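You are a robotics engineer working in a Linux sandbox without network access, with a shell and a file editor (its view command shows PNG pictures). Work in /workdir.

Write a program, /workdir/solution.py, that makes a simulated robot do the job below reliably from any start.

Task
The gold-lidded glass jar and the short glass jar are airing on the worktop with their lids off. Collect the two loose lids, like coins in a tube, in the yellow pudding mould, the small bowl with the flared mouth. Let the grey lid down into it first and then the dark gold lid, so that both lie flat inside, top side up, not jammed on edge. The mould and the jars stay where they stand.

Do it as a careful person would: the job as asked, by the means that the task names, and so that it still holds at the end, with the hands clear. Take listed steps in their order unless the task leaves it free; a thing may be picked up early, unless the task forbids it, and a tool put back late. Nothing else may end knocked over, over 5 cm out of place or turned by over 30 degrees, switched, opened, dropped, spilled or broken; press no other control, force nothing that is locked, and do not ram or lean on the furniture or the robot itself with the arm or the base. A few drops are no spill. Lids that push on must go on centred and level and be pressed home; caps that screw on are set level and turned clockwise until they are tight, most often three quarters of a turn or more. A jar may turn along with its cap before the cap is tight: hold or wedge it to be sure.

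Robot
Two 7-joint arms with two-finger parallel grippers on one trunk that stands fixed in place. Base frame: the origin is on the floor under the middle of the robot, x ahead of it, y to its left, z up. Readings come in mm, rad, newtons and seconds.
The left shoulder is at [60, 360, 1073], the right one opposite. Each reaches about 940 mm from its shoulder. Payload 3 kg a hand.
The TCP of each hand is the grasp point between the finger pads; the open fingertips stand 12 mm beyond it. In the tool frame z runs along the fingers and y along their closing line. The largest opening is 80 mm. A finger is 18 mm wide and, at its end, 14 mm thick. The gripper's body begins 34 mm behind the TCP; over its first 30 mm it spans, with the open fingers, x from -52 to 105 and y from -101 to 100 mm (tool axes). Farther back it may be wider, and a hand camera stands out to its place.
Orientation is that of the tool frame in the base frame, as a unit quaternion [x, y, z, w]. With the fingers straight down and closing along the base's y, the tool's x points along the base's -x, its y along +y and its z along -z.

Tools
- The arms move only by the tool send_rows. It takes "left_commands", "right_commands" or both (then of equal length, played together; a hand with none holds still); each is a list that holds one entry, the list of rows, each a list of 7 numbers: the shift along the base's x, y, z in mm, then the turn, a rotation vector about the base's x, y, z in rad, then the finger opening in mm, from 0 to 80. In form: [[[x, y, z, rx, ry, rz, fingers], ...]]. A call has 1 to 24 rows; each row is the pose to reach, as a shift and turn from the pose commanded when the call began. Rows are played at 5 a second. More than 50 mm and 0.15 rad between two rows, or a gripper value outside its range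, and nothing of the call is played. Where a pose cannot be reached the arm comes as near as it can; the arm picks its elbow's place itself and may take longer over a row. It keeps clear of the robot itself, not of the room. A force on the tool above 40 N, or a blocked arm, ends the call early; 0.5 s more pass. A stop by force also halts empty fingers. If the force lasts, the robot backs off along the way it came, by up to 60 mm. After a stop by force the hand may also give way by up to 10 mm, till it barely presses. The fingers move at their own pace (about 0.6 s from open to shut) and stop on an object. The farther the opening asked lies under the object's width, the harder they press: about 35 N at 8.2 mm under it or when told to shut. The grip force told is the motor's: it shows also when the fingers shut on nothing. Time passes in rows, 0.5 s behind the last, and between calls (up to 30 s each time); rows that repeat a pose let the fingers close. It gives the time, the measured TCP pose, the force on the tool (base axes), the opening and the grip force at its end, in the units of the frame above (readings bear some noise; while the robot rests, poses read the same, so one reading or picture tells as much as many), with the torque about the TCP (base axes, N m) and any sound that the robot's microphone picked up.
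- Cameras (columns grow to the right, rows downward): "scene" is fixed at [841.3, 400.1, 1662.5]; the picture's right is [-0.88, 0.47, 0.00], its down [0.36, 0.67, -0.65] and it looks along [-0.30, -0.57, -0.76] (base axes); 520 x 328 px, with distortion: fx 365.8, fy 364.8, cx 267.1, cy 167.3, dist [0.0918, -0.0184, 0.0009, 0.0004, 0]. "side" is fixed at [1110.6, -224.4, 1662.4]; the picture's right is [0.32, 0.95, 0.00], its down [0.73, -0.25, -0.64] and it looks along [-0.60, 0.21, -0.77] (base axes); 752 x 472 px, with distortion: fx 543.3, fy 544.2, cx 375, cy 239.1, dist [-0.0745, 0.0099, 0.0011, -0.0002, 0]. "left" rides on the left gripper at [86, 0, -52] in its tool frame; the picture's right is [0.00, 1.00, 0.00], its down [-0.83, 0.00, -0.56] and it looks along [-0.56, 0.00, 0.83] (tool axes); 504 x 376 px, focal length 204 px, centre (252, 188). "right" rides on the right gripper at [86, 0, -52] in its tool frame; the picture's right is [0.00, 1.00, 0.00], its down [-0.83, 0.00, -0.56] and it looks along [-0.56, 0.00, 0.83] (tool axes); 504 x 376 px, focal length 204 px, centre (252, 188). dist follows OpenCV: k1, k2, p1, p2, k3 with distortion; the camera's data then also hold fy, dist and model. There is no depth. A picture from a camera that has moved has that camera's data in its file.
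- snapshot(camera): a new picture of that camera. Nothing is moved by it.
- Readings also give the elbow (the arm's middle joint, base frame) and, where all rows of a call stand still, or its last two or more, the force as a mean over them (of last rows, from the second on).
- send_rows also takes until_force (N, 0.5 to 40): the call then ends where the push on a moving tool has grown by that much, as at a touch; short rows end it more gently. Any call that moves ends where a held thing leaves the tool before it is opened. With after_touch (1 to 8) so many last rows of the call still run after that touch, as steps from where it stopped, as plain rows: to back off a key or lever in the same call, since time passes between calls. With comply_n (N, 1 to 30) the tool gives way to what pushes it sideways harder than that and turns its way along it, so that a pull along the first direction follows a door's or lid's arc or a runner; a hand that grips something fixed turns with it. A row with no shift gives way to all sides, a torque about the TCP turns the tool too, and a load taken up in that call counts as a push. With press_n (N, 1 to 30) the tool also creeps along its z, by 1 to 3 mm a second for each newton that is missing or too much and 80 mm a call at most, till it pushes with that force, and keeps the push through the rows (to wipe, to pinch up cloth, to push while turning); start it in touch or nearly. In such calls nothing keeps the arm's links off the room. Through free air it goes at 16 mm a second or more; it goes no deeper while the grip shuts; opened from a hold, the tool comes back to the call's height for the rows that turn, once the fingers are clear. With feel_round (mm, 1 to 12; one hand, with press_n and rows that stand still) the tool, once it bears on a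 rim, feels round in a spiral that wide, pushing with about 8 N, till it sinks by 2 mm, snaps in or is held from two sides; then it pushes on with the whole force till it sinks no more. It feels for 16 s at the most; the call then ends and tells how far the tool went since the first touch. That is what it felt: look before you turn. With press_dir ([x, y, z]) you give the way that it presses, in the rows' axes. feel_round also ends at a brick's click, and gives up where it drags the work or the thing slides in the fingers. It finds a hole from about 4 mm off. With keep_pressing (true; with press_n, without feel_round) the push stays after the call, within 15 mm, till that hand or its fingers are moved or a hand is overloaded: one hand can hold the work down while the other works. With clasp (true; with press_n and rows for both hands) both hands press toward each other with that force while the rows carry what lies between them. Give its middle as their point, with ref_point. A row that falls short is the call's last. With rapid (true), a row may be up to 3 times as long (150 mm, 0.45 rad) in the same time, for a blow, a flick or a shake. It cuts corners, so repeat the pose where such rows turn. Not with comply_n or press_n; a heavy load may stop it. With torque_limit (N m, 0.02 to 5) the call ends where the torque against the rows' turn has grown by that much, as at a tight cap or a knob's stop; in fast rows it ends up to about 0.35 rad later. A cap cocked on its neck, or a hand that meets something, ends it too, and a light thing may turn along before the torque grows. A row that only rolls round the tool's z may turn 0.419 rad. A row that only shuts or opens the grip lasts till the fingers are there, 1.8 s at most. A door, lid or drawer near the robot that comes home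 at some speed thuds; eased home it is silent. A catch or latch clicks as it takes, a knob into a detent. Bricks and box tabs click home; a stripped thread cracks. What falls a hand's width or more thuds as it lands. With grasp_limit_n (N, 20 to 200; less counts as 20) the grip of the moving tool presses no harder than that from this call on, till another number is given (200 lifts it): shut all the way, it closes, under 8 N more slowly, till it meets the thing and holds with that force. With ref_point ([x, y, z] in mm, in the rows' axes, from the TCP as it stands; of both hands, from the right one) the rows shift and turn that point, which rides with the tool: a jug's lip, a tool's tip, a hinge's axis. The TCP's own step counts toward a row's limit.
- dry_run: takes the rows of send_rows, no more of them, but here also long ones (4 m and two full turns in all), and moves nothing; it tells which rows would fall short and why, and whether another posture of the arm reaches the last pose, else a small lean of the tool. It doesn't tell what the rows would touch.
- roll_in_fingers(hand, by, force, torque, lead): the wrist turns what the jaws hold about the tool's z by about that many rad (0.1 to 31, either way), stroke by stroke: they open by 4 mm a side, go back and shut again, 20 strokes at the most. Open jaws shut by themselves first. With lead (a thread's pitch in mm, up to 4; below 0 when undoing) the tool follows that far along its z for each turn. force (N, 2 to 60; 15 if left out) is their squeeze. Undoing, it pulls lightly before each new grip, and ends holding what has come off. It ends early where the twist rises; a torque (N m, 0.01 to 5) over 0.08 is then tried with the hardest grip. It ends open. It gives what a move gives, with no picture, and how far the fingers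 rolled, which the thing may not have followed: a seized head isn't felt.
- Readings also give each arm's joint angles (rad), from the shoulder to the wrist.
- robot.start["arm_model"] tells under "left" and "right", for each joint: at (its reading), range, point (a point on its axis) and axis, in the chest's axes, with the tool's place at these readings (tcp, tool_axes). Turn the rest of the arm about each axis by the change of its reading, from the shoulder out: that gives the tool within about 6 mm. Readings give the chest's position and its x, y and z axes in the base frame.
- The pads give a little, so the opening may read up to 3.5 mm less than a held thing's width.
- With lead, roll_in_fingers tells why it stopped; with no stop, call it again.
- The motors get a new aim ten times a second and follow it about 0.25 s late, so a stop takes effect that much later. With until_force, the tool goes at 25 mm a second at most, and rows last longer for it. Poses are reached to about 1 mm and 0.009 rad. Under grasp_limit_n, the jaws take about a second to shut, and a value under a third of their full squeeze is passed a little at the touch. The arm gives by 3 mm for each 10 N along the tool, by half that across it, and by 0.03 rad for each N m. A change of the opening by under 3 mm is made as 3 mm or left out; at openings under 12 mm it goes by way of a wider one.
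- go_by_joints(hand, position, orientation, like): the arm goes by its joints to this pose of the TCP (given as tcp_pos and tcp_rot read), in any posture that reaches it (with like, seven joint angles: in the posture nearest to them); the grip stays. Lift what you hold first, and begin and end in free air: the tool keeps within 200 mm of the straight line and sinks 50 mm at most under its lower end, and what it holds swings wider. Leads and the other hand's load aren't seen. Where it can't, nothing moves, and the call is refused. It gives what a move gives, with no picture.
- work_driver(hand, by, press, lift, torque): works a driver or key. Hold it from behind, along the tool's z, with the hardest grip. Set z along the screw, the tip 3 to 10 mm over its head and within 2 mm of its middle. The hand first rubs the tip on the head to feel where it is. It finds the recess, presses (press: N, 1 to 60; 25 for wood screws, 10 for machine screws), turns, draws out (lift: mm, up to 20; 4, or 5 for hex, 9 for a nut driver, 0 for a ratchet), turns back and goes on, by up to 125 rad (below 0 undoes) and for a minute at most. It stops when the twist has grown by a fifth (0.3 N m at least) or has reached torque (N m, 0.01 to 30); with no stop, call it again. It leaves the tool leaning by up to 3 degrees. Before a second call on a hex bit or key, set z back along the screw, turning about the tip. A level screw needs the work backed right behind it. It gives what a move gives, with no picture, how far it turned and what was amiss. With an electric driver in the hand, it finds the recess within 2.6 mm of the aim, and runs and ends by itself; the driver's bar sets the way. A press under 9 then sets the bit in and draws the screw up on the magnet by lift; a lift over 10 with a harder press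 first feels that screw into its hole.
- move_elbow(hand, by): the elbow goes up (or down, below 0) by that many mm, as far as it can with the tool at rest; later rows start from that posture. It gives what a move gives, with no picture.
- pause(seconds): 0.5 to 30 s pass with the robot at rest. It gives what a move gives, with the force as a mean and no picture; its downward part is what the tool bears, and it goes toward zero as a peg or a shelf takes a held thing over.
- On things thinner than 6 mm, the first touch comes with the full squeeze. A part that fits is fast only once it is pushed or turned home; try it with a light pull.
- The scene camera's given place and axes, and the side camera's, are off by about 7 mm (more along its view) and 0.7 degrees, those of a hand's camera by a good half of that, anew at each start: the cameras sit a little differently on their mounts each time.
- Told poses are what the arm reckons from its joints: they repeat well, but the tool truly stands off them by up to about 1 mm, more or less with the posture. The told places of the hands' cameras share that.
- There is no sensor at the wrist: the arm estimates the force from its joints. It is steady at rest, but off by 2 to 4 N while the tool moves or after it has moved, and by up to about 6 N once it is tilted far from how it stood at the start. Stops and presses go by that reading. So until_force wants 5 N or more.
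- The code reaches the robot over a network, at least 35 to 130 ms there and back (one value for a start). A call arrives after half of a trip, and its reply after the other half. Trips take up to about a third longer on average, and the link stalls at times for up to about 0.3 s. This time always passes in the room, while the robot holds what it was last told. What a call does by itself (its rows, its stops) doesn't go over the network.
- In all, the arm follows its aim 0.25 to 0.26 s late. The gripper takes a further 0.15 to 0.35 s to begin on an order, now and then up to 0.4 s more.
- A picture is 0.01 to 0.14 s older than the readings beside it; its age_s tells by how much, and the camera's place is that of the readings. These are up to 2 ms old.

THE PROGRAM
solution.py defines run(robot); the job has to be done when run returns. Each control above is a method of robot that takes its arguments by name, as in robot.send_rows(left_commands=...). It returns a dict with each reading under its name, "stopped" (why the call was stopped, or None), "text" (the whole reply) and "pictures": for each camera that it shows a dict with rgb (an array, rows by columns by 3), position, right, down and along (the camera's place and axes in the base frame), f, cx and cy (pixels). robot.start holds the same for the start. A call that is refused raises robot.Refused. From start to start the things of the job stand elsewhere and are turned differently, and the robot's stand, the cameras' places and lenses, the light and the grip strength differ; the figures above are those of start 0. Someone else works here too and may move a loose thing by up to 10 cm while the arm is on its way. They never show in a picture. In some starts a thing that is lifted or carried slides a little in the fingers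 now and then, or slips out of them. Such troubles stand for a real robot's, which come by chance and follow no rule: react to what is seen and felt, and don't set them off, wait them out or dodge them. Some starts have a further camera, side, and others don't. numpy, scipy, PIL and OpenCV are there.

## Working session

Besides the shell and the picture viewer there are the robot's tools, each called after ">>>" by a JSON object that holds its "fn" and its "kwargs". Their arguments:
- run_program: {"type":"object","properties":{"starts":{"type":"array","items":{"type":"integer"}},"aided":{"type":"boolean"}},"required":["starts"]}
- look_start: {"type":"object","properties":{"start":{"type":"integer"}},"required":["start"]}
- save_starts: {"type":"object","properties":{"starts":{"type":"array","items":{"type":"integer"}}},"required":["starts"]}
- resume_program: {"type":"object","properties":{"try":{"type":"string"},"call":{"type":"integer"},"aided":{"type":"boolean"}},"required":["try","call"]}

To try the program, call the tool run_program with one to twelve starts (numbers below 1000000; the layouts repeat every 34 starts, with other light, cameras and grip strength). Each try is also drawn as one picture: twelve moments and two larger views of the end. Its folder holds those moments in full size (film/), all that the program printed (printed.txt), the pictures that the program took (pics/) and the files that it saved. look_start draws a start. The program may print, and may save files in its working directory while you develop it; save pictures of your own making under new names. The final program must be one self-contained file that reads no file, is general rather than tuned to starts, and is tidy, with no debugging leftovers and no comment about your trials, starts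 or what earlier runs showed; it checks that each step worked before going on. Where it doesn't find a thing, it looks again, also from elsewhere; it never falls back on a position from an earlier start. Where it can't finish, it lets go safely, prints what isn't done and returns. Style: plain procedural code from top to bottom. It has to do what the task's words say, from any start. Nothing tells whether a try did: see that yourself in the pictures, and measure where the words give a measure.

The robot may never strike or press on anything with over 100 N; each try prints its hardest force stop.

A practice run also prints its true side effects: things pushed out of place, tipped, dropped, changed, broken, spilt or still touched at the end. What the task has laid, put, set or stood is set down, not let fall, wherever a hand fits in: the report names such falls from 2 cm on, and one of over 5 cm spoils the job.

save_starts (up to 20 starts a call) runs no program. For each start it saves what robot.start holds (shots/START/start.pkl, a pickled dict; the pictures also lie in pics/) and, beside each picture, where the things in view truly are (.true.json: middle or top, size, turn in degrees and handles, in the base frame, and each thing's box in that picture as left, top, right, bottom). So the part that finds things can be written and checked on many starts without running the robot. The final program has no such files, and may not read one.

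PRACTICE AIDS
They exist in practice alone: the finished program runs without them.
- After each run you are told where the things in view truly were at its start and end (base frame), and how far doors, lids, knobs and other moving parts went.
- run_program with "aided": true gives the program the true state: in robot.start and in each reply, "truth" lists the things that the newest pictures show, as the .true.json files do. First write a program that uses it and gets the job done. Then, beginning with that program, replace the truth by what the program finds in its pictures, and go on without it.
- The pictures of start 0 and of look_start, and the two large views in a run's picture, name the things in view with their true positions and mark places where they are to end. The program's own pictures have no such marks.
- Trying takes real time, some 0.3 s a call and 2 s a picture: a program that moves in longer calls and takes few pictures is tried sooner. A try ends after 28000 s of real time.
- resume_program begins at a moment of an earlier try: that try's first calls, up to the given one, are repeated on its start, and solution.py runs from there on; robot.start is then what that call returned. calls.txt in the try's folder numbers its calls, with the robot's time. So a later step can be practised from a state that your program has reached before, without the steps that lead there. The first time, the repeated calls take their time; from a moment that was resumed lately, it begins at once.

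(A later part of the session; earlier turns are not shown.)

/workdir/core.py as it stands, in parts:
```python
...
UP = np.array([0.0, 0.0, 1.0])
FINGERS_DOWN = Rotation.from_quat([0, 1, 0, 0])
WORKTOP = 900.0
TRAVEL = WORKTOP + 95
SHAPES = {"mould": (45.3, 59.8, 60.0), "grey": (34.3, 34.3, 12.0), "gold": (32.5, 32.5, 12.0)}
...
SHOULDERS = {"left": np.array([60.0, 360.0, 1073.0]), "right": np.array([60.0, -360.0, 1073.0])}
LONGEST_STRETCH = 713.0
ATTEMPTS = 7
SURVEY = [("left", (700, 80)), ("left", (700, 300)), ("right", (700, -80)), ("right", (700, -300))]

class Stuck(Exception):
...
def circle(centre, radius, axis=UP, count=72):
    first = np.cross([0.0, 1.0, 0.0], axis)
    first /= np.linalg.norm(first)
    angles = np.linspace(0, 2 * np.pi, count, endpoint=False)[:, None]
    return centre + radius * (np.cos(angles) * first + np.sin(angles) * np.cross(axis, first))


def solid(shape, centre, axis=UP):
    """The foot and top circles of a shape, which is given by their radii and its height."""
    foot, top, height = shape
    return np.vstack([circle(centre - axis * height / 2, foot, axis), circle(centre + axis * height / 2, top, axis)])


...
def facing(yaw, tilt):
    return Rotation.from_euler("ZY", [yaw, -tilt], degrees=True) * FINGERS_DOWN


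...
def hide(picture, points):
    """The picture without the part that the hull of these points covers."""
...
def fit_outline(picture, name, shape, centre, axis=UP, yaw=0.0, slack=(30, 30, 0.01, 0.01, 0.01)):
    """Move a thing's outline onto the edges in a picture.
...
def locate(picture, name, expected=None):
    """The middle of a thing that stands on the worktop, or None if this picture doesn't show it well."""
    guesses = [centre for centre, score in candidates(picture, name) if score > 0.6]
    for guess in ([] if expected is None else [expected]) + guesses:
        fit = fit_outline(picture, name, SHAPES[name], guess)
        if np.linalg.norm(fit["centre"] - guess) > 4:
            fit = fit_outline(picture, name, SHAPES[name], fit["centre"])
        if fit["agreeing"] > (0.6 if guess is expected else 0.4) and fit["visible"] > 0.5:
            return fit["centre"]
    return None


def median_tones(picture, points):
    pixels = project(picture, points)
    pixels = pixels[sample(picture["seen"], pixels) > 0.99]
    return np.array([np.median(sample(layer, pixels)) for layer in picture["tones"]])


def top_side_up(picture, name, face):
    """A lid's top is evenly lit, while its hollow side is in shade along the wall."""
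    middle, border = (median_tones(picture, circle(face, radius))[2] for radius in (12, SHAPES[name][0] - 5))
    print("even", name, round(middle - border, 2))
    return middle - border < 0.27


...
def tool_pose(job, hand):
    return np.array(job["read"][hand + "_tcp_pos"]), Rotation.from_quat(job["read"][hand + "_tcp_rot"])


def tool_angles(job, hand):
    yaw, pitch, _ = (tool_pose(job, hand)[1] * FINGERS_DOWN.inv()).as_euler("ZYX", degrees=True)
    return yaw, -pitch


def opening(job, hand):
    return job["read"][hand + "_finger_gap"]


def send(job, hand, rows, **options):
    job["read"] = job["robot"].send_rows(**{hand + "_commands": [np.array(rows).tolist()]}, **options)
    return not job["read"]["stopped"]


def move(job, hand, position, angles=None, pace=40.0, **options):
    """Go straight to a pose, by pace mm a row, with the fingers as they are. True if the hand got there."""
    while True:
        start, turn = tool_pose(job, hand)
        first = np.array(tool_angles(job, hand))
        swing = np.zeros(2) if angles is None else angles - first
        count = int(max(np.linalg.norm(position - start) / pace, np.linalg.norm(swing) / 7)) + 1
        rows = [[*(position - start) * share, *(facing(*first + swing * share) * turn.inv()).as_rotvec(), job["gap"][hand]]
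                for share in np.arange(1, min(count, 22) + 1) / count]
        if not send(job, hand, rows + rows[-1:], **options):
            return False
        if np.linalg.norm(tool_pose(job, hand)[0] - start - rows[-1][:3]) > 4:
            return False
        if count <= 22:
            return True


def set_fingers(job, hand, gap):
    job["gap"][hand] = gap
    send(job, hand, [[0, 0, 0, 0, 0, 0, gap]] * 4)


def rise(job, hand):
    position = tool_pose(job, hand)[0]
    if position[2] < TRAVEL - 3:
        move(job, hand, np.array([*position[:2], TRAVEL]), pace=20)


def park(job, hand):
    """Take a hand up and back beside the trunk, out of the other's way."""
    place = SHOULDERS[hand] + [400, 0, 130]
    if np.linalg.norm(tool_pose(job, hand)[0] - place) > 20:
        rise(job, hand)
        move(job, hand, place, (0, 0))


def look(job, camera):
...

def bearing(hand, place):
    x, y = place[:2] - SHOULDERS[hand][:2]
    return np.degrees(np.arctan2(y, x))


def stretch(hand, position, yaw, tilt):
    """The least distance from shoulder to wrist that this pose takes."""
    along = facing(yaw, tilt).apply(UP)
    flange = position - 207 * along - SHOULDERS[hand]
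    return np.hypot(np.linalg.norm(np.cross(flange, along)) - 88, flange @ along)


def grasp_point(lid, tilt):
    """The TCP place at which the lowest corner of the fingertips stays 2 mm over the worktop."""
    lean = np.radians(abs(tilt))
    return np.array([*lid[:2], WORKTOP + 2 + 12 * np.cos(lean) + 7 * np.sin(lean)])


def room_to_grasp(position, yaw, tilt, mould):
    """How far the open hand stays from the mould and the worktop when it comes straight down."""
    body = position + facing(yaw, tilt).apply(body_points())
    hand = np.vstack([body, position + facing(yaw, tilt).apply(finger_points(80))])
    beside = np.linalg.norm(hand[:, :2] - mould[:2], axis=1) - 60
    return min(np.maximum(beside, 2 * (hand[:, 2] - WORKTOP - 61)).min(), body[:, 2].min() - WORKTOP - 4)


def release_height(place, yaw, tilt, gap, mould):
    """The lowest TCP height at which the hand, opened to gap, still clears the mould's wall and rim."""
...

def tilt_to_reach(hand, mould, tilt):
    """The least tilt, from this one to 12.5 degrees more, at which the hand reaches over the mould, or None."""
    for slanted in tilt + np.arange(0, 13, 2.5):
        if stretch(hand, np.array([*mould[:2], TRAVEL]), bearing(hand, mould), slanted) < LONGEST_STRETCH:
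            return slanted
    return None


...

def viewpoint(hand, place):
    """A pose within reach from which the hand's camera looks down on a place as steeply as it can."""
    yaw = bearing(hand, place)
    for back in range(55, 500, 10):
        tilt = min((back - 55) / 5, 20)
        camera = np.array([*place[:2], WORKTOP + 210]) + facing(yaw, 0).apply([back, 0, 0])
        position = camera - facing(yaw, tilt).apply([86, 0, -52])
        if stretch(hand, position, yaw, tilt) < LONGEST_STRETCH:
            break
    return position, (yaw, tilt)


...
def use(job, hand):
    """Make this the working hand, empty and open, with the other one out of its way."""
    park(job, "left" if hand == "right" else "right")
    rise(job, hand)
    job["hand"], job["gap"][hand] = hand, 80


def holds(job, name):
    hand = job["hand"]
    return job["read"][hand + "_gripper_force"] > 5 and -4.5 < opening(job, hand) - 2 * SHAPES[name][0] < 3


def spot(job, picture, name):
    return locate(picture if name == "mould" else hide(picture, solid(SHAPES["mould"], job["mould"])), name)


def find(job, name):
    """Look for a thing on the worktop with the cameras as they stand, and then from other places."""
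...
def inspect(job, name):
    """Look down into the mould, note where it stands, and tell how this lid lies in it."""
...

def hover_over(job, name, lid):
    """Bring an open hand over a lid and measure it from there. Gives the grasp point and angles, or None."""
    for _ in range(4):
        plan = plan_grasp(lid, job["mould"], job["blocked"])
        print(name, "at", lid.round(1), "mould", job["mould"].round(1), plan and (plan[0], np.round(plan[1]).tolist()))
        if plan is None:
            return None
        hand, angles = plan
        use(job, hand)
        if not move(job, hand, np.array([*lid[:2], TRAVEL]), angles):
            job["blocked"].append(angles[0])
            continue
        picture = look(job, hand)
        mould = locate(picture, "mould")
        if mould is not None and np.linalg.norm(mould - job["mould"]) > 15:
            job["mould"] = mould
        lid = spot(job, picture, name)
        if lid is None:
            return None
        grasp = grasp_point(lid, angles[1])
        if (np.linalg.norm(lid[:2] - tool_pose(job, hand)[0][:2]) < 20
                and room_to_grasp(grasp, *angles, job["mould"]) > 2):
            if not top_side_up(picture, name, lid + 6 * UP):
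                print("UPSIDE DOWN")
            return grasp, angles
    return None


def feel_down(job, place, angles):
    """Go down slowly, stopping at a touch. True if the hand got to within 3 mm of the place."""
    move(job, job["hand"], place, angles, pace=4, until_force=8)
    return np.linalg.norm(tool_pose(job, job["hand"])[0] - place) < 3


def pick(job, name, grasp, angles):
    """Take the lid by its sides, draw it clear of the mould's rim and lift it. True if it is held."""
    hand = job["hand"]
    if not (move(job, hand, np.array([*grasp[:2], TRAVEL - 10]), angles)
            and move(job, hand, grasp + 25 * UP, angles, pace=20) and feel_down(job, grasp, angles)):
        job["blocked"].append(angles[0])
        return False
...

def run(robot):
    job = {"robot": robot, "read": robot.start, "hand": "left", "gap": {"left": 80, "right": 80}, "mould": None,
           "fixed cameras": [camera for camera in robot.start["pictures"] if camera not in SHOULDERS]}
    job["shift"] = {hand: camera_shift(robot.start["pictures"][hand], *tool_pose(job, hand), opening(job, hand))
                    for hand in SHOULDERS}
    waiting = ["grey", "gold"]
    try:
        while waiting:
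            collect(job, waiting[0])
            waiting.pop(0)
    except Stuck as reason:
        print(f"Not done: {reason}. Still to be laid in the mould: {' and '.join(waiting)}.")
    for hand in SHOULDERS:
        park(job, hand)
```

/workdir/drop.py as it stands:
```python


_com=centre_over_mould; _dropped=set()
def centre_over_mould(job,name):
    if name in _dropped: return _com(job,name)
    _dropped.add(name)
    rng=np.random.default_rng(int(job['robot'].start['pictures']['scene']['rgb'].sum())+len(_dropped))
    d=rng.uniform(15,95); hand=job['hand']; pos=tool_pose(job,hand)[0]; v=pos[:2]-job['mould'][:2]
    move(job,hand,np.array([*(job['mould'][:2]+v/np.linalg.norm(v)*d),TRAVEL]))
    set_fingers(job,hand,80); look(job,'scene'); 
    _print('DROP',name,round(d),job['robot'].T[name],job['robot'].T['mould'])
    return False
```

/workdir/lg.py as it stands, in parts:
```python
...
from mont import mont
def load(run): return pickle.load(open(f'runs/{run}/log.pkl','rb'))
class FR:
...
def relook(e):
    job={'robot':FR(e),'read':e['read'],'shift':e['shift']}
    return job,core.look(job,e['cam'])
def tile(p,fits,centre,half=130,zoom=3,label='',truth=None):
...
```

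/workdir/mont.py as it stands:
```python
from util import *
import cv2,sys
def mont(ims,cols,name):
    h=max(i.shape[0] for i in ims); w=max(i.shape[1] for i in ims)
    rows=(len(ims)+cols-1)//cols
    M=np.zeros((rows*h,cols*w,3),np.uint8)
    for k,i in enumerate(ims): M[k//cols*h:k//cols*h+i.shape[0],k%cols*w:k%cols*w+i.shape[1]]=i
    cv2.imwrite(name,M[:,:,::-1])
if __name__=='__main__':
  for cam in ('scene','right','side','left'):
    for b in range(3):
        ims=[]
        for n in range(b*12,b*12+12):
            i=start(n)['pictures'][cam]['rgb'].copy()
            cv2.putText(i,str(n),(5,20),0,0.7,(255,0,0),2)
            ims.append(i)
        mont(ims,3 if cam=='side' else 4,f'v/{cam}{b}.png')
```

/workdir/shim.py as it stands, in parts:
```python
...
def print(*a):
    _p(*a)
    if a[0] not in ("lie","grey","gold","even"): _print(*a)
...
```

>>> {"fn": "run_program", "kwargs": {"starts": [105,106,107,108,109,110,111,112,113,114,115,116], "aided": true}}

```text
start 105: the program ran to its end; ended at 46 s after 35 calls; force stops 0; side effects: none; picture: runs/010_start105/film.png
truly, at the start (base frame, mm): jar lid middle [810.0, 150.0, 906.0], turned -90.0 degrees; flan mould top [741.0, -46.0, 904.0], turned 179.0 degrees; jar lid middle [810.0, -160.0, 906.0], turned -90.0 degrees; pudding mould middle [741.0, -46.0, 930.0], turned 179.0 degrees
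truly, at the end (base frame, mm): jar lid middle [740.0, -46.0, 910.0], turned 90.0 degrees; flan mould top [741.0, -46.0, 904.0], turned 179.0 degrees; jar lid middle [810.0, -160.0, 906.0], turned -90.0 degrees
truly, parts that move: top left kitchen bench drawer slides from 0 (shut) to 635 (open) mm: 0 at the start, 0 to 0 on the way, 0 at the end; second left kitchen bench drawer slides from 0 (shut) to 635 (open) mm: 0 at the start, 0 to 0 on the way, 0 at the end
DROP grey 58 ([810.0, 150.0, 906.0], 0) ([741.0, -46.0, 930.0], 0)
UPSIDE DOWN
Not done: the grey lid is in the mould, but not flat and top side up. Still to be laid in the mould: grey and gold.

start 106: the program ran to its end; ended at 58 s after 63 calls; force stops 0; side effects: none; picture: runs/010_start106/film.png
truly, at the start (base frame, mm): jar lid middle [710.0, 100.0, 906.0], turned -90.0 degrees; flan mould top [741.0, -99.0, 904.0], turned -175.0 degrees; jar lid middle [710.0, -210.0, 906.0], turned -90.0 degrees; pudding mould middle [741.0, -99.0, 930.0], turned -175.0 degrees; tongs middle [875.0, 85.0, 915.0], turned -87.0 degrees
truly, at the end (base frame, mm): jar lid middle [727.0, -28.0, 934.0], turned -114.0 degrees; flan mould top [741.0, -100.0, 904.0], turned -175.0 degrees; jar lid middle [710.0, -210.0, 906.0], turned -90.0 degrees
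truly, parts that move: top left kitchen bench drawer slides from 0 (shut) to 635 (open) mm: 0 at the start, 0 to 0 on the way, 0 at the end; second left kitchen bench drawer slides from 0 (shut) to 635 (open) mm: 0 at the start, 0 to 0 on the way, 0 at the end
DROP grey 85 ([727.0, -28.0, 934.0], 70) ([741.0, -100.0, 930.0], 0)
Not done: the grey lid couldn't be brought into the mould. Still to be laid in the mould: grey and gold.

start 107: the program ran to its end; ended at 44 s after 35 calls; force stops 0; side effects: none; picture: runs/010_start107/film.png
truly, at the start (base frame, mm): jar lid middle [760.0, 150.0, 906.0], turned -90.0 degrees; flan mould top [731.0, -15.0, 904.0], turned 22.0 degrees; jar lid middle [760.0, -160.0, 906.0], turned -90.0 degrees; pudding mould middle [731.0, -15.0, 930.0], turned 22.0 degrees
truly, at the end (base frame, mm): jar lid middle [730.0, -15.0, 910.0], turned 99.0 degrees; flan mould top [731.0, -15.0, 904.0], turned 22.0 degrees; jar lid middle [760.0, -160.0, 906.0], turned -90.0 degrees
truly, parts that move: top left kitchen bench drawer slides from 0 (shut) to 635 (open) mm: 0 at the start, 0 to 0 on the way, 0 at the end; second left kitchen bench drawer slides from 0 (shut) to 635 (open) mm: 0 at the start, 0 to 0 on the way, 0 at the end
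DROP grey 73 ([759.0, 126.0, 906.0], 180) ([731.0, -15.0, 930.0], 0)
UPSIDE DOWN
Not done: the grey lid is in the mould, but not flat and top side up. Still to be laid in the mould: grey and gold.

start 108: the program ran to its end; ended at 37 s after 28 calls; force stops 0; side effects: jar/cap was dropped, not set down; picture: runs/010_start108/film.png
truly, at the start (base frame, mm): jar lid middle [760.0, 150.0, 906.0], turned -90.0 degrees; flan mould top [689.0, -38.0, 904.0], turned 5.0 degrees; jar lid middle [760.0, -160.0, 906.0], turned -90.0 degrees; pudding mould middle [689.0, -38.0, 930.0], turned 5.0 degrees; slice of bread middle [974.0, -280.0, 924.0]; slice of bread middle [974.0, -155.0, 924.0]; tongs middle [925.0, 135.0, 915.0], turned -87.0 degrees; wooden board middle [975.0, -220.0, 909.0], turned -90.0 degrees
truly, at the end (base frame, mm): jar lid middle [687.0, -42.0, 910.0], turned 56.0 degrees; flan mould top [689.0, -39.0, 904.0], turned 5.0 degrees; jar lid middle [760.0, -160.0, 906.0], turned -90.0 degrees
truly, parts that move: top left kitchen bench drawer slides from 0 (shut) to 635 (open) mm: 0 at the start, 0 to 0 on the way, 0 at the end; second left kitchen bench drawer slides from 0 (shut) to 635 (open) mm: 0 at the start, 0 to 0 on the way, 0 at the end
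STOP 15.4 stopped in row 6 (left hand): the held thing left the tool; the comman
DROP grey 23 ([687.0, -42.0, 910.0], 180) ([689.0, -39.0, 930.0], 0)
Not done: the grey lid is in the mould, but not flat and top side up. Still to be laid in the mould: grey and gold.

start 109: the program ran to its end; ended at 43 s after 35 calls; force stops 0; side effects: none; picture: runs/010_start109/film.png
truly, at the start (base frame, mm): jar lid middle [760.0, 100.0, 906.0], turned -90.0 degrees; flan mould top [749.0, -68.0, 904.0], turned 142.0 degrees; jar lid middle [760.0, -210.0, 906.0], turned -90.0 degrees; pudding mould middle [749.0, -68.0, 930.0], turned 142.0 degrees; tongs middle [925.0, 85.0, 915.0], turned -87.0 degrees
truly, at the end (base frame, mm): jar lid middle [748.0, -67.0, 910.0], turned 103.0 degrees; flan mould top [749.0, -68.0, 904.0], turned 142.0 degrees; jar lid middle [760.0, -210.0, 906.0], turned -90.0 degrees
truly, parts that move: top left kitchen bench drawer slides from 0 (shut) to 635 (open) mm: 0 at the start, 0 to 0 on the way, 0 at the end; second left kitchen bench drawer slides from 0 (shut) to 635 (open) mm: 0 at the start, 0 to 0 on the way, 0 at the end
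DROP grey 87 ([760.0, 100.0, 906.0], 0) ([749.0, -68.0, 930.0], 0)
UPSIDE DOWN
Not done: the grey lid is in the mould, but not flat and top side up. Still to be laid in the mould: grey and gold.

start 110: the program ran to its end; ended at 69 s after 51 calls; force stops 0; side effects: jar/cap was dropped, not set down; picture: runs/010_start110/film.png
truly, at the start (base frame, mm): jar lid middle [710.0, 150.0, 906.0], turned -90.0 degrees; flan mould top [677.0, 18.0, 904.0], turned 126.0 degrees; jar lid middle [710.0, -160.0, 906.0], turned -90.0 degrees; pudding mould middle [677.0, 18.0, 930.0], turned 126.0 degrees; slice of bread middle [924.0, -280.0, 924.0]; slice of bread middle [924.0, -156.0, 924.0]; wooden board middle [925.0, -220.0, 909.0], turned -90.0 degrees; teaspoon middle [835.0, -460.0, 907.0], turned -88.0 degrees
truly, at the end (base frame, mm): jar lid middle [681.0, 25.0, 910.0], turned -116.0 degrees; flan mould top [679.0, 21.0, 904.0], turned 127.0 degrees; jar lid middle [678.0, 20.0, 922.0], turned 80.0 degrees
truly, parts that move: top left kitchen bench drawer slides from 0 (shut) to 635 (open) mm: 0 at the start, 0 to 0 on the way, 0 at the end
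DROP grey 20 ([681.0, 25.0, 910.0], 0) ([679.0, 21.0, 930.0], 0)
DROP gold 75 ([699.0, -118.0, 906.0], 180) ([679.0, 21.0, 930.0], 0)
UPSIDE DOWN
Not done: the gold lid is in the mould, but not flat and top side up. Still to be laid in the mould: gold.

start 111: the program ran to its end; ended at 45 s after 35 calls; force stops 0; side effects: none; picture: runs/010_start111/film.png
truly, at the start (base frame, mm): jar lid middle [710.0, 150.0, 906.0], turned -90.0 degrees; flan mould top [677.0, 10.0, 904.0], turned 148.0 degrees; jar lid middle [710.0, -160.0, 906.0], turned -90.0 degrees; pudding mould middle [677.0, 10.0, 930.0], turned 148.0 degrees; tongs middle [875.0, 135.0, 915.0], turned -87.0 degrees
truly, at the end (base frame, mm): jar lid middle [677.0, 11.0, 910.0], turned 98.0 degrees; flan mould top [677.0, 10.0, 904.0], turned 149.0 degrees; jar lid middle [710.0, -160.0, 906.0], turned -90.0 degrees
truly, parts that move: top left kitchen bench drawer slides from 0 (shut) to 635 (open) mm: 0 at the start, 0 to 0 on the way, 0 at the end; second left kitchen bench drawer slides from 0 (shut) to 635 (open) mm: 0 at the start, 0 to 0 on the way, 0 at the end
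DROP grey 46 ([687.0, 172.0, 906.0], 180) ([677.0, 10.0, 930.0], 0)
UPSIDE DOWN
Not done: the grey lid is in the mould, but not flat and top side up. Still to be laid in the mould: grey and gold.

start 112: the program ran to its end; ended at 26 s after 19 calls; force stops 0; side effects: jar/cap was dropped, not set down; picture: runs/010_start112/film.png
truly, at the start (base frame, mm): jar lid middle [810.0, 150.0, 906.0], turned -90.0 degrees; flan mould top [723.0, -42.0, 904.0], turned 174.0 degrees; jar lid middle [810.0, -160.0, 906.0], turned -90.0 degrees; pudding mould middle [723.0, -42.0, 930.0], turned 174.0 degrees
truly, at the end (base frame, mm): jar lid middle [723.0, -49.0, 910.0], turned 41.0 degrees; flan mould top [722.0, -44.0, 904.0], turned 174.0 degrees; jar lid middle [810.0, -160.0, 906.0], turned -90.0 degrees
truly, parts that move: top left kitchen bench drawer slides from 0 (shut) to 635 (open) mm: 0 at the start, 0 to 0 on the way, 0 at the end; second left kitchen bench drawer slides from 0 (shut) to 635 (open) mm: 0 at the start, 0 to 0 on the way, 0 at the end
DROP grey 37 ([723.0, -49.0, 910.0], 180) ([722.0, -44.0, 930.0], 0)
Not done: the grey lid is in the mould, but not flat and top side up. Still to be laid in the mould: grey and gold.

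start 113: the program ran to its end; ended at 46 s after 35 calls; force stops 0; side effects: none; picture: runs/010_start113/film.png
truly, at the start (base frame, mm): jar lid middle [710.0, 200.0, 906.0], turned -90.0 degrees; flan mould top [652.0, 6.0, 904.0], turned 96.0 degrees; jar lid middle [710.0, -110.0, 906.0], turned -90.0 degrees; pudding mould middle [652.0, 6.0, 930.0], turned 96.0 degrees; tongs middle [875.0, 185.0, 915.0], turned -87.0 degrees; teaspoon middle [835.0, -410.0, 907.0], turned -88.0 degrees; slice of bread middle [924.0, -230.0, 924.0]
truly, at the end (base frame, mm): jar lid middle [653.0, 6.0, 910.0], turned 2.0 degrees; flan mould top [652.0, 6.0, 904.0], turned 96.0 degrees; jar lid middle [710.0, -110.0, 906.0], turned -90.0 degrees
truly, parts that move: top left kitchen bench drawer slides from 0 (shut) to 635 (open) mm: 0 at the start, 0 to 0 on the way, 0 at the end; second left kitchen bench drawer slides from 0 (shut) to 635 (open) mm: 0 at the start, 0 to 0 on the way, 0 at the end
DROP grey 88 ([705.0, 120.0, 906.0], 180) ([652.0, 6.0, 930.0], 0)
UPSIDE DOWN
Not done: the grey lid is in the mould, but not flat and top side up. Still to be laid in the mould: grey and gold.

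start 114: the program ran to its end; ended at 24 s after 18 calls; force stops 0; side effects: jar/cap was dropped, not set down; picture: runs/010_start114/film.png
truly, at the start (base frame, mm): jar lid middle [760.0, 100.0, 906.0], turned -90.0 degrees; flan mould top [703.0, -50.0, 904.0], turned 160.0 degrees; jar lid middle [760.0, -210.0, 906.0], turned -90.0 degrees; pudding mould middle [703.0, -50.0, 930.0], turned 160.0 degrees
truly, at the end (base frame, mm): jar lid middle [698.0, -56.0, 910.0], turned 40.0 degrees; flan mould top [702.0, -51.0, 904.0], turned 160.0 degrees; jar lid middle [760.0, -210.0, 906.0], turned -90.0 degrees
truly, parts that move: top left kitchen bench drawer slides from 0 (shut) to 635 (open) mm: 0 at the start, 0 to 0 on the way, 0 at the end; second left kitchen bench drawer slides from 0 (shut) to 635 (open) mm: 0 at the start, 0 to 0 on the way, 0 at the end
DROP grey 26 ([698.0, -56.0, 910.0], 180) ([702.0, -51.0, 930.0], 0)
Not done: the grey lid is in the mould, but not flat and top side up. Still to be laid in the mould: grey and gold.

start 115: the program ran to its end; ended at 48 s after 35 calls; force stops 0; side effects: none; picture: runs/010_start115/film.png
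truly, at the start (base frame, mm): jar lid middle [760.0, 150.0, 906.0], turned -90.0 degrees; flan mould top [682.0, -15.0, 904.0], turned 41.0 degrees; jar lid middle [760.0, -160.0, 906.0], turned -90.0 degrees; pudding mould middle [682.0, -15.0, 930.0], turned 41.0 degrees; tongs middle [925.0, 135.0, 915.0], turned -87.0 degrees
truly, at the end (base frame, mm): jar lid middle [682.0, -16.0, 910.0], turned -6.0 degrees; flan mould top [682.0, -16.0, 904.0], turned 41.0 degrees; jar lid middle [760.0, -160.0, 906.0], turned -90.0 degrees
truly, parts that move: top left kitchen bench drawer slides from 0 (shut) to 635 (open) mm: 0 at the start, 0 to 0 on the way, 0 at the end; second left kitchen bench drawer slides from 0 (shut) to 635 (open) mm: 0 at the start, 0 to 0 on the way, 0 at the end
DROP grey 54 ([734.0, 94.0, 906.0], 180) ([682.0, -15.0, 930.0], 0)
UPSIDE DOWN
Not done: the grey lid is in the mould, but not flat and top side up. Still to be laid in the mould: grey and gold.

start 116: the program ran to its end; ended at 47 s after 35 calls; force stops 0; side effects: none; picture: runs/010_start116/film.png
truly, at the start (base frame, mm): jar lid middle [710.0, 150.0, 906.0], turned -90.0 degrees; flan mould top [657.0, 7.0, 904.0], turned -171.0 degrees; jar lid middle [710.0, -160.0, 906.0], turned -90.0 degrees; pudding mould middle [657.0, 7.0, 930.0], turned -171.0 degrees; tongs middle [875.0, 135.0, 915.0], turned -87.0 degrees
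truly, at the end (base frame, mm): jar lid middle [657.0, 8.0, 910.0], turned -36.0 degrees; flan mould top [657.0, 7.0, 904.0], turned -171.0 degrees; jar lid middle [710.0, -160.0, 906.0], turned -90.0 degrees
truly, parts that move: top left kitchen bench drawer slides from 0 (shut) to 635 (open) mm: 0 at the start, 0 to 0 on the way, 0 at the end; second left kitchen bench drawer slides from 0 (shut) to 635 (open) mm: 0 at the start, 0 to 0 on the way, 0 at the end
DROP grey 80 ([731.0, 142.0, 906.0], 180) ([657.0, 7.0, 930.0], 0)
UPSIDE DOWN
Not done: the grey lid is in the mould, but not flat and top side up. Still to be laid in the mould: grey and gold.
```

```bash
cd /workdir && cp core.py core_v3.py && python3 - <<'EOF'
s=open('core.py').read()
a=s.index("def tool_angles("); b=s.index("def opening(")
s=s[:a]+s[b:]
a=s.index("def move("); b=s.index("def set_fingers(")
s=s[:a]+'''def move(job, hand, position, turn=None, pace=40.0, **options):
    """Go straight to a pose, by pace mm a row, with the fingers as they are. True if the hand got there."""
    while True:
        start, first_turn = tool_pose(job, hand)
        swing = np.zeros(3) if turn is None else (turn * first_turn.inv()).as_rotvec()
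        count = int(max(np.linalg.norm(position - start) / pace, np.linalg.norm(swing) / 0.12)) + 1
        rows = [[*(position - start) * share, *swing * share, job["gap"][hand]]
                for share in np.arange(1, min(count, 22) + 1) / count]
        if not send(job, hand, rows + rows[-1:], **options):
            return False
        if np.linalg.norm(tool_pose(job, hand)[0] - start - rows[-1][:3]) > 4:
            return False
        if count <= 22:
            return True


'''+s[b:]
s=s.replace("move(job, hand, place, (0, 0))","move(job, hand, place, FINGERS_DOWN)")
s=s.replace("    return position, (yaw, tilt)\n","    return position, facing(yaw, tilt)\n")
a=s.index("def tilt_to_reach("); b=s.index("def viewpoint(")
s=s[:a]+'''def least_tilt(hand, place):
    """The least tilt at which the hand reaches over a place."""
    return next((tilt for tilt in np.arange(-30, 45, 2.5)
                 if stretch(hand, above(place), bearing(hand, place), tilt) < LONGEST_STRETCH), 90)


def plan_grasp(lid, mould, blocked):
    """The hand, yaw and tilt that take a lid most upright, clear of the mould, and then reach the mould."""
    plans = []
    for hand in SHOULDERS:
        needed = least_tilt(hand, mould)
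        for tilt in np.arange(max(needed - MOST_SLANT, -30), 31, 2.5):
            grasp = grasp_point(lid, tilt)
            for swing in np.arange(-90, 91, 7.5):
                yaw = bearing(hand, lid) + swing
                longest = max(stretch(hand, place, yaw, tilt) for place in (grasp, above(lid)))
                room = room_to_grasp(grasp, yaw, tilt, mould) if longest < LONGEST_STRETCH else 0
                if room >= 3:
                    cost = (abs(tilt) + 4 * max(needed - tilt, 0) + 0.08 * abs(swing) + 0.01 * longest
                            + max(20 - room, 0) + 10 * max(7 - room, 0)
                            + 15 * sum(abs(yaw - other) < 25 for other in blocked))
                    plans.append((cost, hand, yaw, tilt))
    return min(plans)[1:] if plans else None


'''+s[b:]
s=s.replace('''def bearing(hand, place):''','''def above(place):
    return np.array([*place[:2], TRAVEL])


def bearing(hand, place):''')
s=s.replace("move(job, hand, np.array([*position[:2], TRAVEL]), pace=20)","move(job, hand, above(position), pace=20)")
s=s.replace('ATTEMPTS = 7\n','MOST_SLANT = 10.0\nMEETING = np.array([660.0, 0.0, WORKTOP + 210])\nOTHER = {"left": "right", "right": "left"}\nATTEMPTS = 7\n')
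s=s.replace('park(job, "left" if hand == "right" else "right")','park(job, OTHER[hand])')
a=s.index("def hover_over("); b=s.index("def run(")
s=s[:a]+'''def hover_over(job, name, lid):
    """Bring an open hand over a lid and measure it from there. Gives the grip to take, or None."""
    for _ in range(4):
        plan = plan_grasp(lid, job["mould"], job["blocked"])
        print(name, "at", lid.round(1), "mould", job["mould"].round(1), plan and (plan[0], np.round(plan[1:]).tolist()))
        if plan is None:
            return None
        hand, yaw, tilt = plan
        use(job, hand)
        if not move(job, hand, above(lid), facing(yaw, tilt)):
            job["blocked"].append(yaw)
            continue
        picture = look(job, hand)
        mould = locate(picture, "mould")
        if mould is not None and np.linalg.norm(mould - job["mould"]) > 15:
            job["mould"] = mould
        lid = spot(job, picture, name)
        if lid is None:
            return None
        place = grasp_point(lid, tilt)
        if np.linalg.norm(above(lid) - tool_pose(job, hand)[0]) < 20 and room_to_grasp(place, yaw, tilt, job["mould"]) > 2:
            return {"place": place, "yaw": yaw, "tilt": tilt, "upright": top_side_up(picture, name, lid + 6 * UP)}
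    return None


def feel_down(job, place):
    """Go down slowly, stopping at a touch. True if the hand got to within 3 mm of the place."""
    move(job, job["hand"], place, pace=4, until_force=8)
    return np.linalg.norm(tool_pose(job, job["hand"])[0] - place) < 3


def pick(job, name, grip):
    """Take the lid by its sides, draw it clear of the mould's rim and lift it. True if it is held."""
    hand, place, turn = job["hand"], grip["place"], facing(grip["yaw"], grip["tilt"])
    if not (move(job, hand, above(place) - 10 * UP, turn) and move(job, hand, place + 25 * UP, turn, pace=20)
            and feel_down(job, place)):
        job["blocked"].append(grip["yaw"])
        return False
    set_fingers(job, hand, 0)
    if not holds(job, name):
        return False
    away = (place - job["mould"]) * [1, 1, 0]
    if np.linalg.norm(away) < 102:
        grip["place"] = place + away * (104 / np.linalg.norm(away) - 1)
        move(job, hand, grip["place"] + 3 * UP, pace=10)
    rise(job, hand)
    return holds(job, name)


def turn_over(job, name, grip):
    """Pass an upside-down lid to the other hand, which takes it from its top side. True if that one holds it."""
    giver, taker = job["hand"], OTHER[job["hand"]]
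    tilts = {giver: grip["tilt"], taker: np.clip(least_tilt(taker, job["mould"]), 0, 30)}

    def meet(hand, back, **options):
        side = np.sign(SHOULDERS[hand][1])
        sideways = Rotation.from_euler("xy", [-90 * side, 45 * side], degrees=True)
        behind = grasp_point(MEETING, tilts[hand])[2] - WORKTOP - 6 + back
        return move(job, hand, MEETING + sideways.apply(UP) * behind, sideways * facing(0, tilts[hand]), **options)

    job["gap"][taker] = 80
    if (move(job, giver, MEETING + [0, SHOULDERS[giver][1] / 3, 0], facing(0, tilts[giver])) and meet(giver, 0)
            and meet(taker, 120) and meet(taker, 20) and meet(taker, 0, pace=4, until_force=8)):
        look(job, taker)
        set_fingers(job, taker, 0)
        job["hand"] = taker
        if holds(job, name):
            grip.update(place=grasp_point(grip["place"], tilts[taker]), yaw=bearing(taker, grip["place"]),
                        tilt=tilts[taker], upright=True)
        else:
            job["hand"] = giver
    hand = job["hand"]
    set_fingers(job, OTHER[hand], 80)
    meet(OTHER[hand], 100)
    park(job, OTHER[hand])
    return move(job, hand, MEETING, facing(bearing(hand, MEETING), tilts[hand])) and grip["upright"] and holds(job, name)


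def centre_over_mould(job, name, grip):
    """Carry the lid over the mould till the camera shows it centred and level. Gives that pose, or None."""
    hand, place = job["hand"], above(job["mould"])
    in_hand = facing(0, grip["tilt"]).inv().apply([(WORKTOP + 6 - grip["place"][2]) * UP, UP])
    for _ in range(5):
        yaw, tilt = bearing(hand, place), max(grip["tilt"], least_tilt(hand, place))
        if tilt > grip["tilt"] + MOST_SLANT + 3 or not (move(job, hand, place, facing(yaw, tilt)) and holds(job, name)):
            return None
        picture = look(job, hand)
        position, turn = tool_pose(job, hand)
        lid = fit_outline(picture, name, SHAPES[name], position + turn.apply(in_hand[0]), turn.apply(in_hand[1]),
                          yaw, (8, 1, 5, 3, 12))
        mould = locate(hide(picture, solid(SHAPES[name], lid["centre"], lid["axis"])), "mould", job["mould"])
        if mould is None or lid["axis"][2] < np.cos(np.radians(20)):
            return None
        ahead = facing(yaw, 0).apply([-1, 0, 0])
        job["mould"], place = mould, above(mould - ahead * ((lid["centre"] - position) @ ahead))
        if np.linalg.norm(place - position) < 3:
            return place, yaw, tilt
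    return None


def let_down(job, name, place, yaw, tilt):
    """Take the lid into the mould as deep as the fingers fit, and open them by no more than frees it."""
    hand = job["hand"]
    gap = max(2 * SHAPES[name][0] + 3, opening(job, hand) + 3.2)
    depth = np.array([*place[:2], release_height(place, yaw, tilt, gap, job["mould"])])
    if feel_down(job, depth) and holds(job, name):
        set_fingers(job, hand, gap)
        set_fingers(job, hand, gap - 12)


def put_back(job, grip):
    """Set the held lid down where it was taken from."""
    hand, place = job["hand"], grip["place"]
    rise(job, hand)
    move(job, hand, above(place), facing(grip["yaw"], grip["tilt"]))
    feel_down(job, place)
    set_fingers(job, hand, 80)


def collect(job, name):
    """Get one lid into the mould, starting afresh from what is seen whenever a step fails."""
    job["blocked"] = []
    for attempt in range(ATTEMPTS + 1):
        lie = inspect(job, name)
        if lie == "flat":
            return
        if lie == "askew":
            raise Stuck(f"the {name} lid is in the mould, but not flat and top side up")
        if attempt == ATTEMPTS:
            raise Stuck(f"the {name} lid couldn't be brought into the mould")
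        lid = find(job, name)
        if lid is None:
            raise Stuck(f"the {name} lid can't be found")
        grip = hover_over(job, name, lid)
        if grip and pick(job, name, grip) and (grip["upright"] or turn_over(job, name, grip)):
            pose = centre_over_mould(job, name, grip)
            if pose:
                let_down(job, name, *pose)
        if holds(job, name):
            put_back(job, grip)


'''+s[b:]
open('core.py','w').write(s)
h=open('shim.py').read()
h=h.replace("_log=[]\n","_log=[]\ndef tool_angles(job, hand):\n    yaw, pitch, _ = (tool_pose(job, hand)[1] * FINGERS_DOWN.inv()).as_euler('ZYX', degrees=True)\n    return yaw, -pitch\n")
open('shim.py','w').write(h)
h=open('lg.py').read()
h=h.replace("def load(","def tool_angles(job, hand):\n    yaw, pitch, _ = (tool_pose(job, hand)[1] * FINGERS_DOWN.inv()).as_euler('ZYX', degrees=True)\n    return yaw, -pitch\ndef load(")
open('lg.py','w').write(h)
h=open('drop.py').read()
h=h.replace("(job,name)","(job,name,grip)").replace("uniform(15,95)","uniform(55,88)").replace("return False","return None")
open('drop.py','w').write(h)
EOF
cat core.py shim.py drop.py > solution.py; grep -h "^even" runs/010_*/trace.txt | awk '{print $3}' | sort -n | tr '\n' ' '
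```

```text
-0.04 -0.02 -0.01 -0.0 -0.0 -0.0 -0.0 0.0 0.0 0.0 0.01 0.01 0.01 0.02 0.12 0.31 0.31 0.34 0.34 0.37 0.38 0.39 0.42 0.43 0.48 0.5 0.5 0.53 0.53 0.53 0.55 0.57 0.57 0.61 
```

>>> {"fn": "run_program", "kwargs": {"starts": [107,110,121,126], "aided": true}}

```text
start 107: the program ran to its end; ended at 138 s after 89 calls; force stops 0; side effects: none; picture: runs/011_start107/film.png
truly, at the start (base frame, mm): jar lid middle [760.0, 150.0, 906.0], turned -90.0 degrees; flan mould top [731.0, -15.0, 904.0], turned 22.0 degrees; jar lid middle [760.0, -160.0, 906.0], turned -90.0 degrees; pudding mould middle [731.0, -15.0, 930.0], turned 22.0 degrees
truly, at the end (base frame, mm): jar lid middle [730.0, -15.0, 910.0], turned -179.0 degrees; flan mould top [731.0, -14.0, 904.0], turned 22.0 degrees; jar lid middle [728.0, -18.0, 922.0], turned 74.0 degrees
truly, parts that move: top left kitchen bench drawer slides from 0 (shut) to 635 (open) mm: 0 at the start, 0 to 0 on the way, 0 at the end; second left kitchen bench drawer slides from 0 (shut) to 635 (open) mm: 0 at the start, 0 to 0 on the way, 0 at the end
DROP grey 79 ([760.0, 150.0, 906.0], 0) ([731.0, -15.0, 930.0], 0)
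DROP gold 55 ([748.0, -123.0, 906.0], 180) ([731.0, -15.0, 930.0], 0)

start 110: the program ran to its end; ended at 116 s after 77 calls; force stops 0; side effects: none; picture: runs/011_start110/film.png
truly, at the start (base frame, mm): jar lid middle [710.0, 150.0, 906.0], turned -90.0 degrees; flan mould top [677.0, 18.0, 904.0], turned 126.0 degrees; jar lid middle [710.0, -160.0, 906.0], turned -90.0 degrees; pudding mould middle [677.0, 18.0, 930.0], turned 126.0 degrees; slice of bread middle [924.0, -280.0, 924.0]; slice of bread middle [924.0, -156.0, 924.0]; wooden board middle [925.0, -220.0, 909.0], turned -90.0 degrees; teaspoon middle [835.0, -460.0, 907.0], turned -88.0 degrees
truly, at the end (base frame, mm): jar lid middle [675.0, 17.0, 910.0], turned 172.0 degrees; flan mould top [677.0, 19.0, 904.0], turned 127.0 degrees; jar lid middle [676.0, 18.0, 922.0], turned -149.0 degrees
truly, parts that move: top left kitchen bench drawer slides from 0 (shut) to 635 (open) mm: 0 at the start, 0 to 0 on the way, 0 at the end
DROP grey 57 ([703.0, 147.0, 906.0], 180) ([677.0, 18.0, 930.0], 0)
DROP gold 80 ([694.0, -99.0, 906.0], 180) ([677.0, 18.0, 930.0], 0)
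Not done: the gold lid is in the mould, but not flat and top side up. Still to be laid in the mould: gold.

start 121: the program ran to its end; ended at 46 s after 34 calls; force stops 0; side effects: none; picture: runs/011_start121/film.png
truly, at the start (base frame, mm): jar lid middle [810.0, 150.0, 906.0], turned -90.0 degrees; flan mould top [863.0, 37.0, 904.0], turned 1.0 degrees; jar lid middle [810.0, -160.0, 906.0], turned -90.0 degrees
truly, at the end (base frame, mm): jar lid middle [863.0, 40.0, 910.0], turned 88.0 degrees; flan mould top [863.0, 36.0, 904.0], turned 1.0 degrees; jar lid middle [810.0, -160.0, 906.0], turned -90.0 degrees
truly, parts that move: top left kitchen bench drawer slides from 0 (shut) to 635 (open) mm: 0 at the start, 0 to 0 on the way, 0 at the end; second left kitchen bench drawer slides from 0 (shut) to 635 (open) mm: 0 at the start, 0 to 0 on the way, 0 at the end
DROP grey 77 ([822.0, 183.0, 906.0], 180) ([863.0, 37.0, 930.0], 0)
Not done: the grey lid is in the mould, but not flat and top side up. Still to be laid in the mould: grey and gold.

start 126: the program ran to its end; ended at 113 s after 80 calls; force stops 0; side effects: none; picture: runs/011_start126/film.png
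truly, at the start (base frame, mm): jar lid middle [810.0, 100.0, 906.0], turned -90.0 degrees; flan mould top [813.0, -18.0, 904.0], turned -176.0 degrees; jar lid middle [810.0, -210.0, 906.0], turned -90.0 degrees
truly, at the end (base frame, mm): jar lid middle [812.0, -16.0, 910.0], turned 156.0 degrees; flan mould top [814.0, -15.0, 904.0], turned -177.0 degrees; jar lid middle [813.0, -16.0, 922.0], turned -142.0 degrees
truly, parts that move: top left kitchen bench drawer slides from 0 (shut) to 635 (open) mm: 0 at the start, 0 to 0 on the way, 0 at the end; second left kitchen bench drawer slides from 0 (shut) to 635 (open) mm: 0 at the start, 0 to 0 on the way, 0 at the end
DROP grey 56 ([810.0, 100.0, 906.0], 0) ([813.0, -18.0, 930.0], 0)
DROP gold 88 ([813.0, -110.0, 906.0], 0) ([813.0, -15.0, 930.0], 0)
```

```bash
cd /workdir && grep -H "^even" runs/011_*/trace.txt | cut -c6-; grep -A14 "DROP\|660\.[0-9], 1[12]" runs/011_start107/trace.txt | grep -v "#fit" | head -16 | cut -c1-190; grep -h "#look.*\(hover\|inspect\)" runs/011_start{110,121,126}/trace.txt | cut -c1-170 | grep "/180"
```

```text
011_start107/trace.txt:even grey -0.01
011_start107/trace.txt:even grey 0.32
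011_start107/trace.txt:even grey 0.11
011_start107/trace.txt:even gold 0.0
011_start107/trace.txt:even gold 0.39
011_start107/trace.txt:even gold 0.06
011_start110/trace.txt:even grey 0.01
011_start110/trace.txt:even grey 0.35
011_start110/trace.txt:even grey 0.11
011_start110/trace.txt:even gold -0.0
011_start110/trace.txt:even gold 0.25
011_start110/trace.txt:even gold 0.48
011_start121/trace.txt:even grey -0.03
011_start121/trace.txt:even grey 0.24
011_start126/trace.txt:even grey 0.0
011_start126/trace.txt:even grey 0.34
011_start126/trace.txt:even grey 0.11
011_start126/trace.txt:even gold 0.0
011_start126/trace.txt:even gold -0.02
011_start126/trace.txt:even gold 0.07
  #send 33.1 left [660.1, 119.4, 1109.9] [0. 0.] gap 68.4 33.1 F [0.1, 0.7, 0.4]  
  #send 36.9 left [659.9, 8.7, 1110.3] [  0. -45.] gap 68.4 32.8 F [2.6, 4.7, -2.0]  
  #send 40.7 right [660.5, -128.5, 1110.3] [ 0. 45.] gap 79.9 0.1 F [2.3, -0.7, -3.5]  
  #send 42.0 right [659.3, -27.6, 1109.3] [ 0. 45.] gap 79.9 0.1 F [1.6, -0.4, -3.8]  
  #send 43.8 right [659.7, -8.2, 1110.8] [-0. 45.] gap 79.9 0.0 F [3.1, -2.2, -4.7]  
  #look 8 right turn_over gold=[760.0, -160.0, 906.0]/0 grey=[660.0, 2.0, 1110.0]/90 mould=[731.0, -15.0, 930.0]/0
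  #send 45.9 right [660.2, -8.2, 1110.1] [-0. 45.] gap 68.8 34.1 F [3.4, -2.4, -3.8]  
  #send 47.5 left [660.4, 8.8, 1109.9] [  0. -45.] gap 79.9 0.0 F [3.4, 4.7, -2.9]  
  #send 49.0 left [659.7, 107.9, 1110.2] [  0. -45.] gap 79.9 0.0 F [1.9, 4.0, -1.6]  
  #send 52.8 left [459.4, 359.4, 1202.5] [ 0. -0.] gap 79.9 0.0 F [0.0, -0.3, 1.3]  
  #send 56.3 right [660.9, -0.5, 1110.4] [31. -0.] gap 67.3 30.2 F [0.2, -0.7, -1.6]  
  #send 57.9 right [731.5, -16.1, 994.6] [27.  0.] gap 67.3 29.8 F [0.1, -0.7, -1.5]  
  #look 9 right centre_over_mould gold=[760.0, -160.0, 906.0]/0 grey=[731.0, -16.0, 985.0]/1 mould=[731.0, -15.0, 930.0]/0
--
  #send 106.3 left [660.4, 127.9, 1109.6] [  0. -45.] gap 79.9 0.0 F [2.6, 4.6, -1.6]  
  #send 107.7 left [659.9, 28.1, 1110.3] [  0. -45.] gap 79.9 0.0 F [2.5, 4.6, -2.3]  
  #look 5 left inspect gold=[710.0, -160.0, 906.0]/0 grey=[703.0, 147.0, 906.0]/180 mould=[677.0, 18.0, 930.0]/0
  #look 7 left hover_over gold=[710.0, -160.0, 906.0]/0 grey=[703.0, 147.0, 906.0]/180 mould=[677.0, 18.0, 930.0]/0
  #look 16 right inspect gold=[694.0, -99.0, 906.0]/180 grey=[675.0, 17.0, 910.0]/0 mould=[677.0, 18.0, 930.0]/0
  #look 18 right hover_over gold=[694.0, -99.0, 906.0]/180 grey=[675.0, 17.0, 910.0]/0 mould=[677.0, 18.0, 930.0]/0
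  #look 20 right inspect gold=[676.0, 18.0, 922.0]/180 grey=[675.0, 17.0, 910.0]/0 mould=[677.0, 19.0, 930.0]/0
  #look 5 left inspect gold=[810.0, -160.0, 906.0]/0 grey=[822.0, 183.0, 906.0]/180 mould=[863.0, 37.0, 930.0]/0
  #look 7 left hover_over gold=[810.0, -160.0, 906.0]/0 grey=[822.0, 183.0, 906.0]/180 mould=[863.0, 37.0, 930.0]/0
  #look 9 left inspect gold=[810.0, -160.0, 906.0]/0 grey=[863.0, 40.0, 910.0]/180 mould=[863.0, 36.0, 930.0]/0
```

View /workdir/runs/011_start107/film.png

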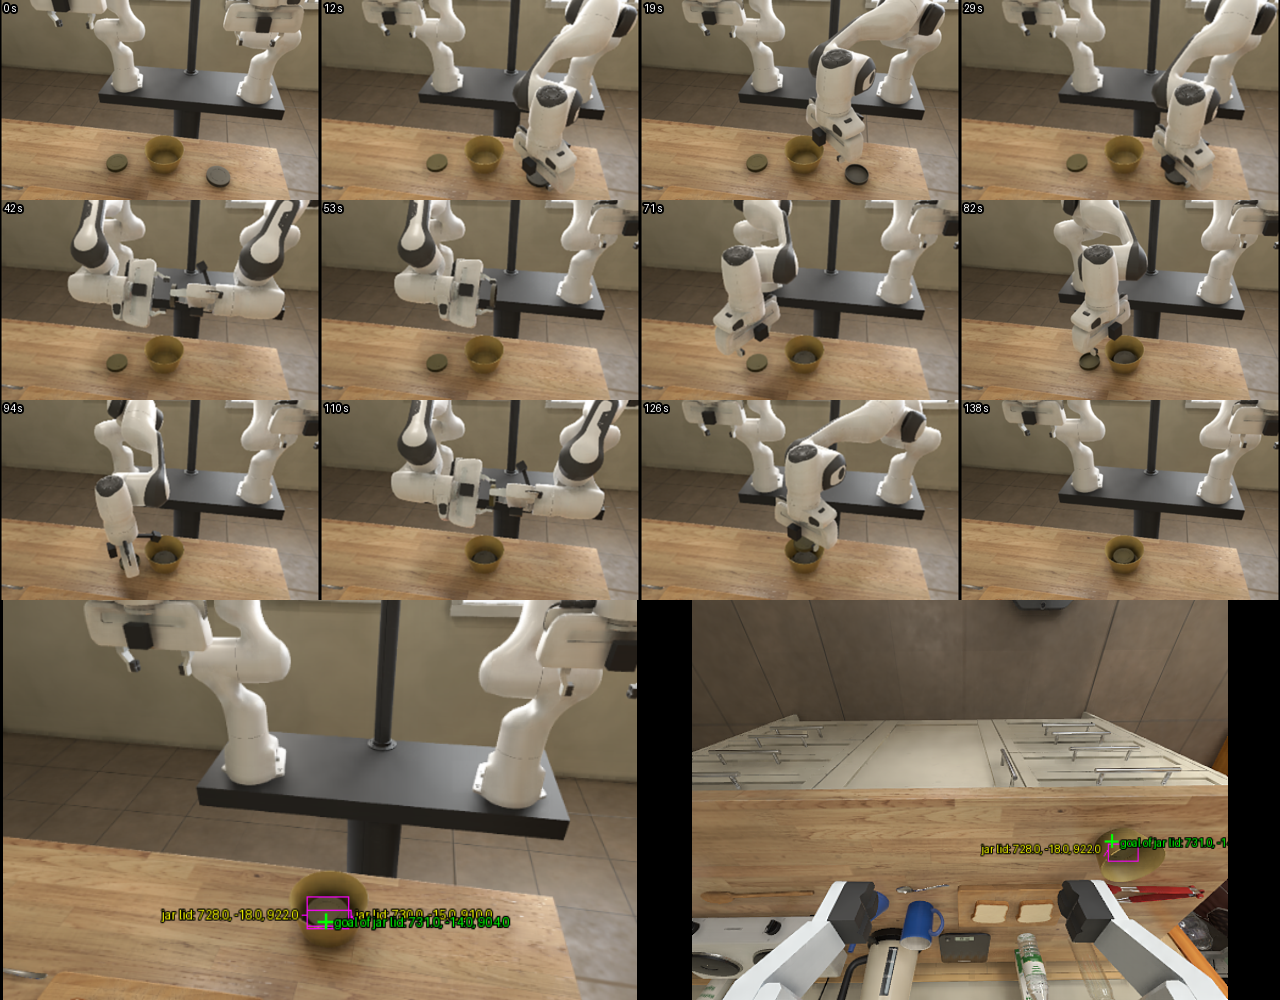

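```bash
cd /workdir && cat > t10.py <<'EOF'
from lg import *
import glob,os
ims=[]
for run in sorted(sum((glob.glob('runs/'+a+'_*') for a in sys.argv[1:]),[])):
    run=os.path.basename(run)
    for i,e in enumerate(load(run)):
        n=e['thing']
        if e['by']=='hover_over' and n in e['truth'] and (e['truth'][n][1]>5 or tool_angles({'read':e['read']},e['cam'])[1]>14):
            job,p=relook(e); c=locate(hide(p,solid(SHAPES['mould'],e['mould'])),n)
            if c is None: c=np.array(e['truth'][n][0])
            f=fit_outline(p,n,SHAPES[n],c)
            a,b=(median_tones(p,circle(c+6*UP,r))[2] for r in (12,SHAPES[n][0]-5))
            ims.append(tile(p,[],c,half=60,zoom=2,label=f"{run[9:]} t{tool_angles(job,e['cam'])[1]:.0f} {a-b:.2f} a{f['agreeing']:.2f} e{np.linalg.norm(c-e['truth'][n][0]):.0f}"))
mont(ims[:25],5,'v/a.png')
EOF
python3 t10.py 011 010
```

```text
(no output)
```

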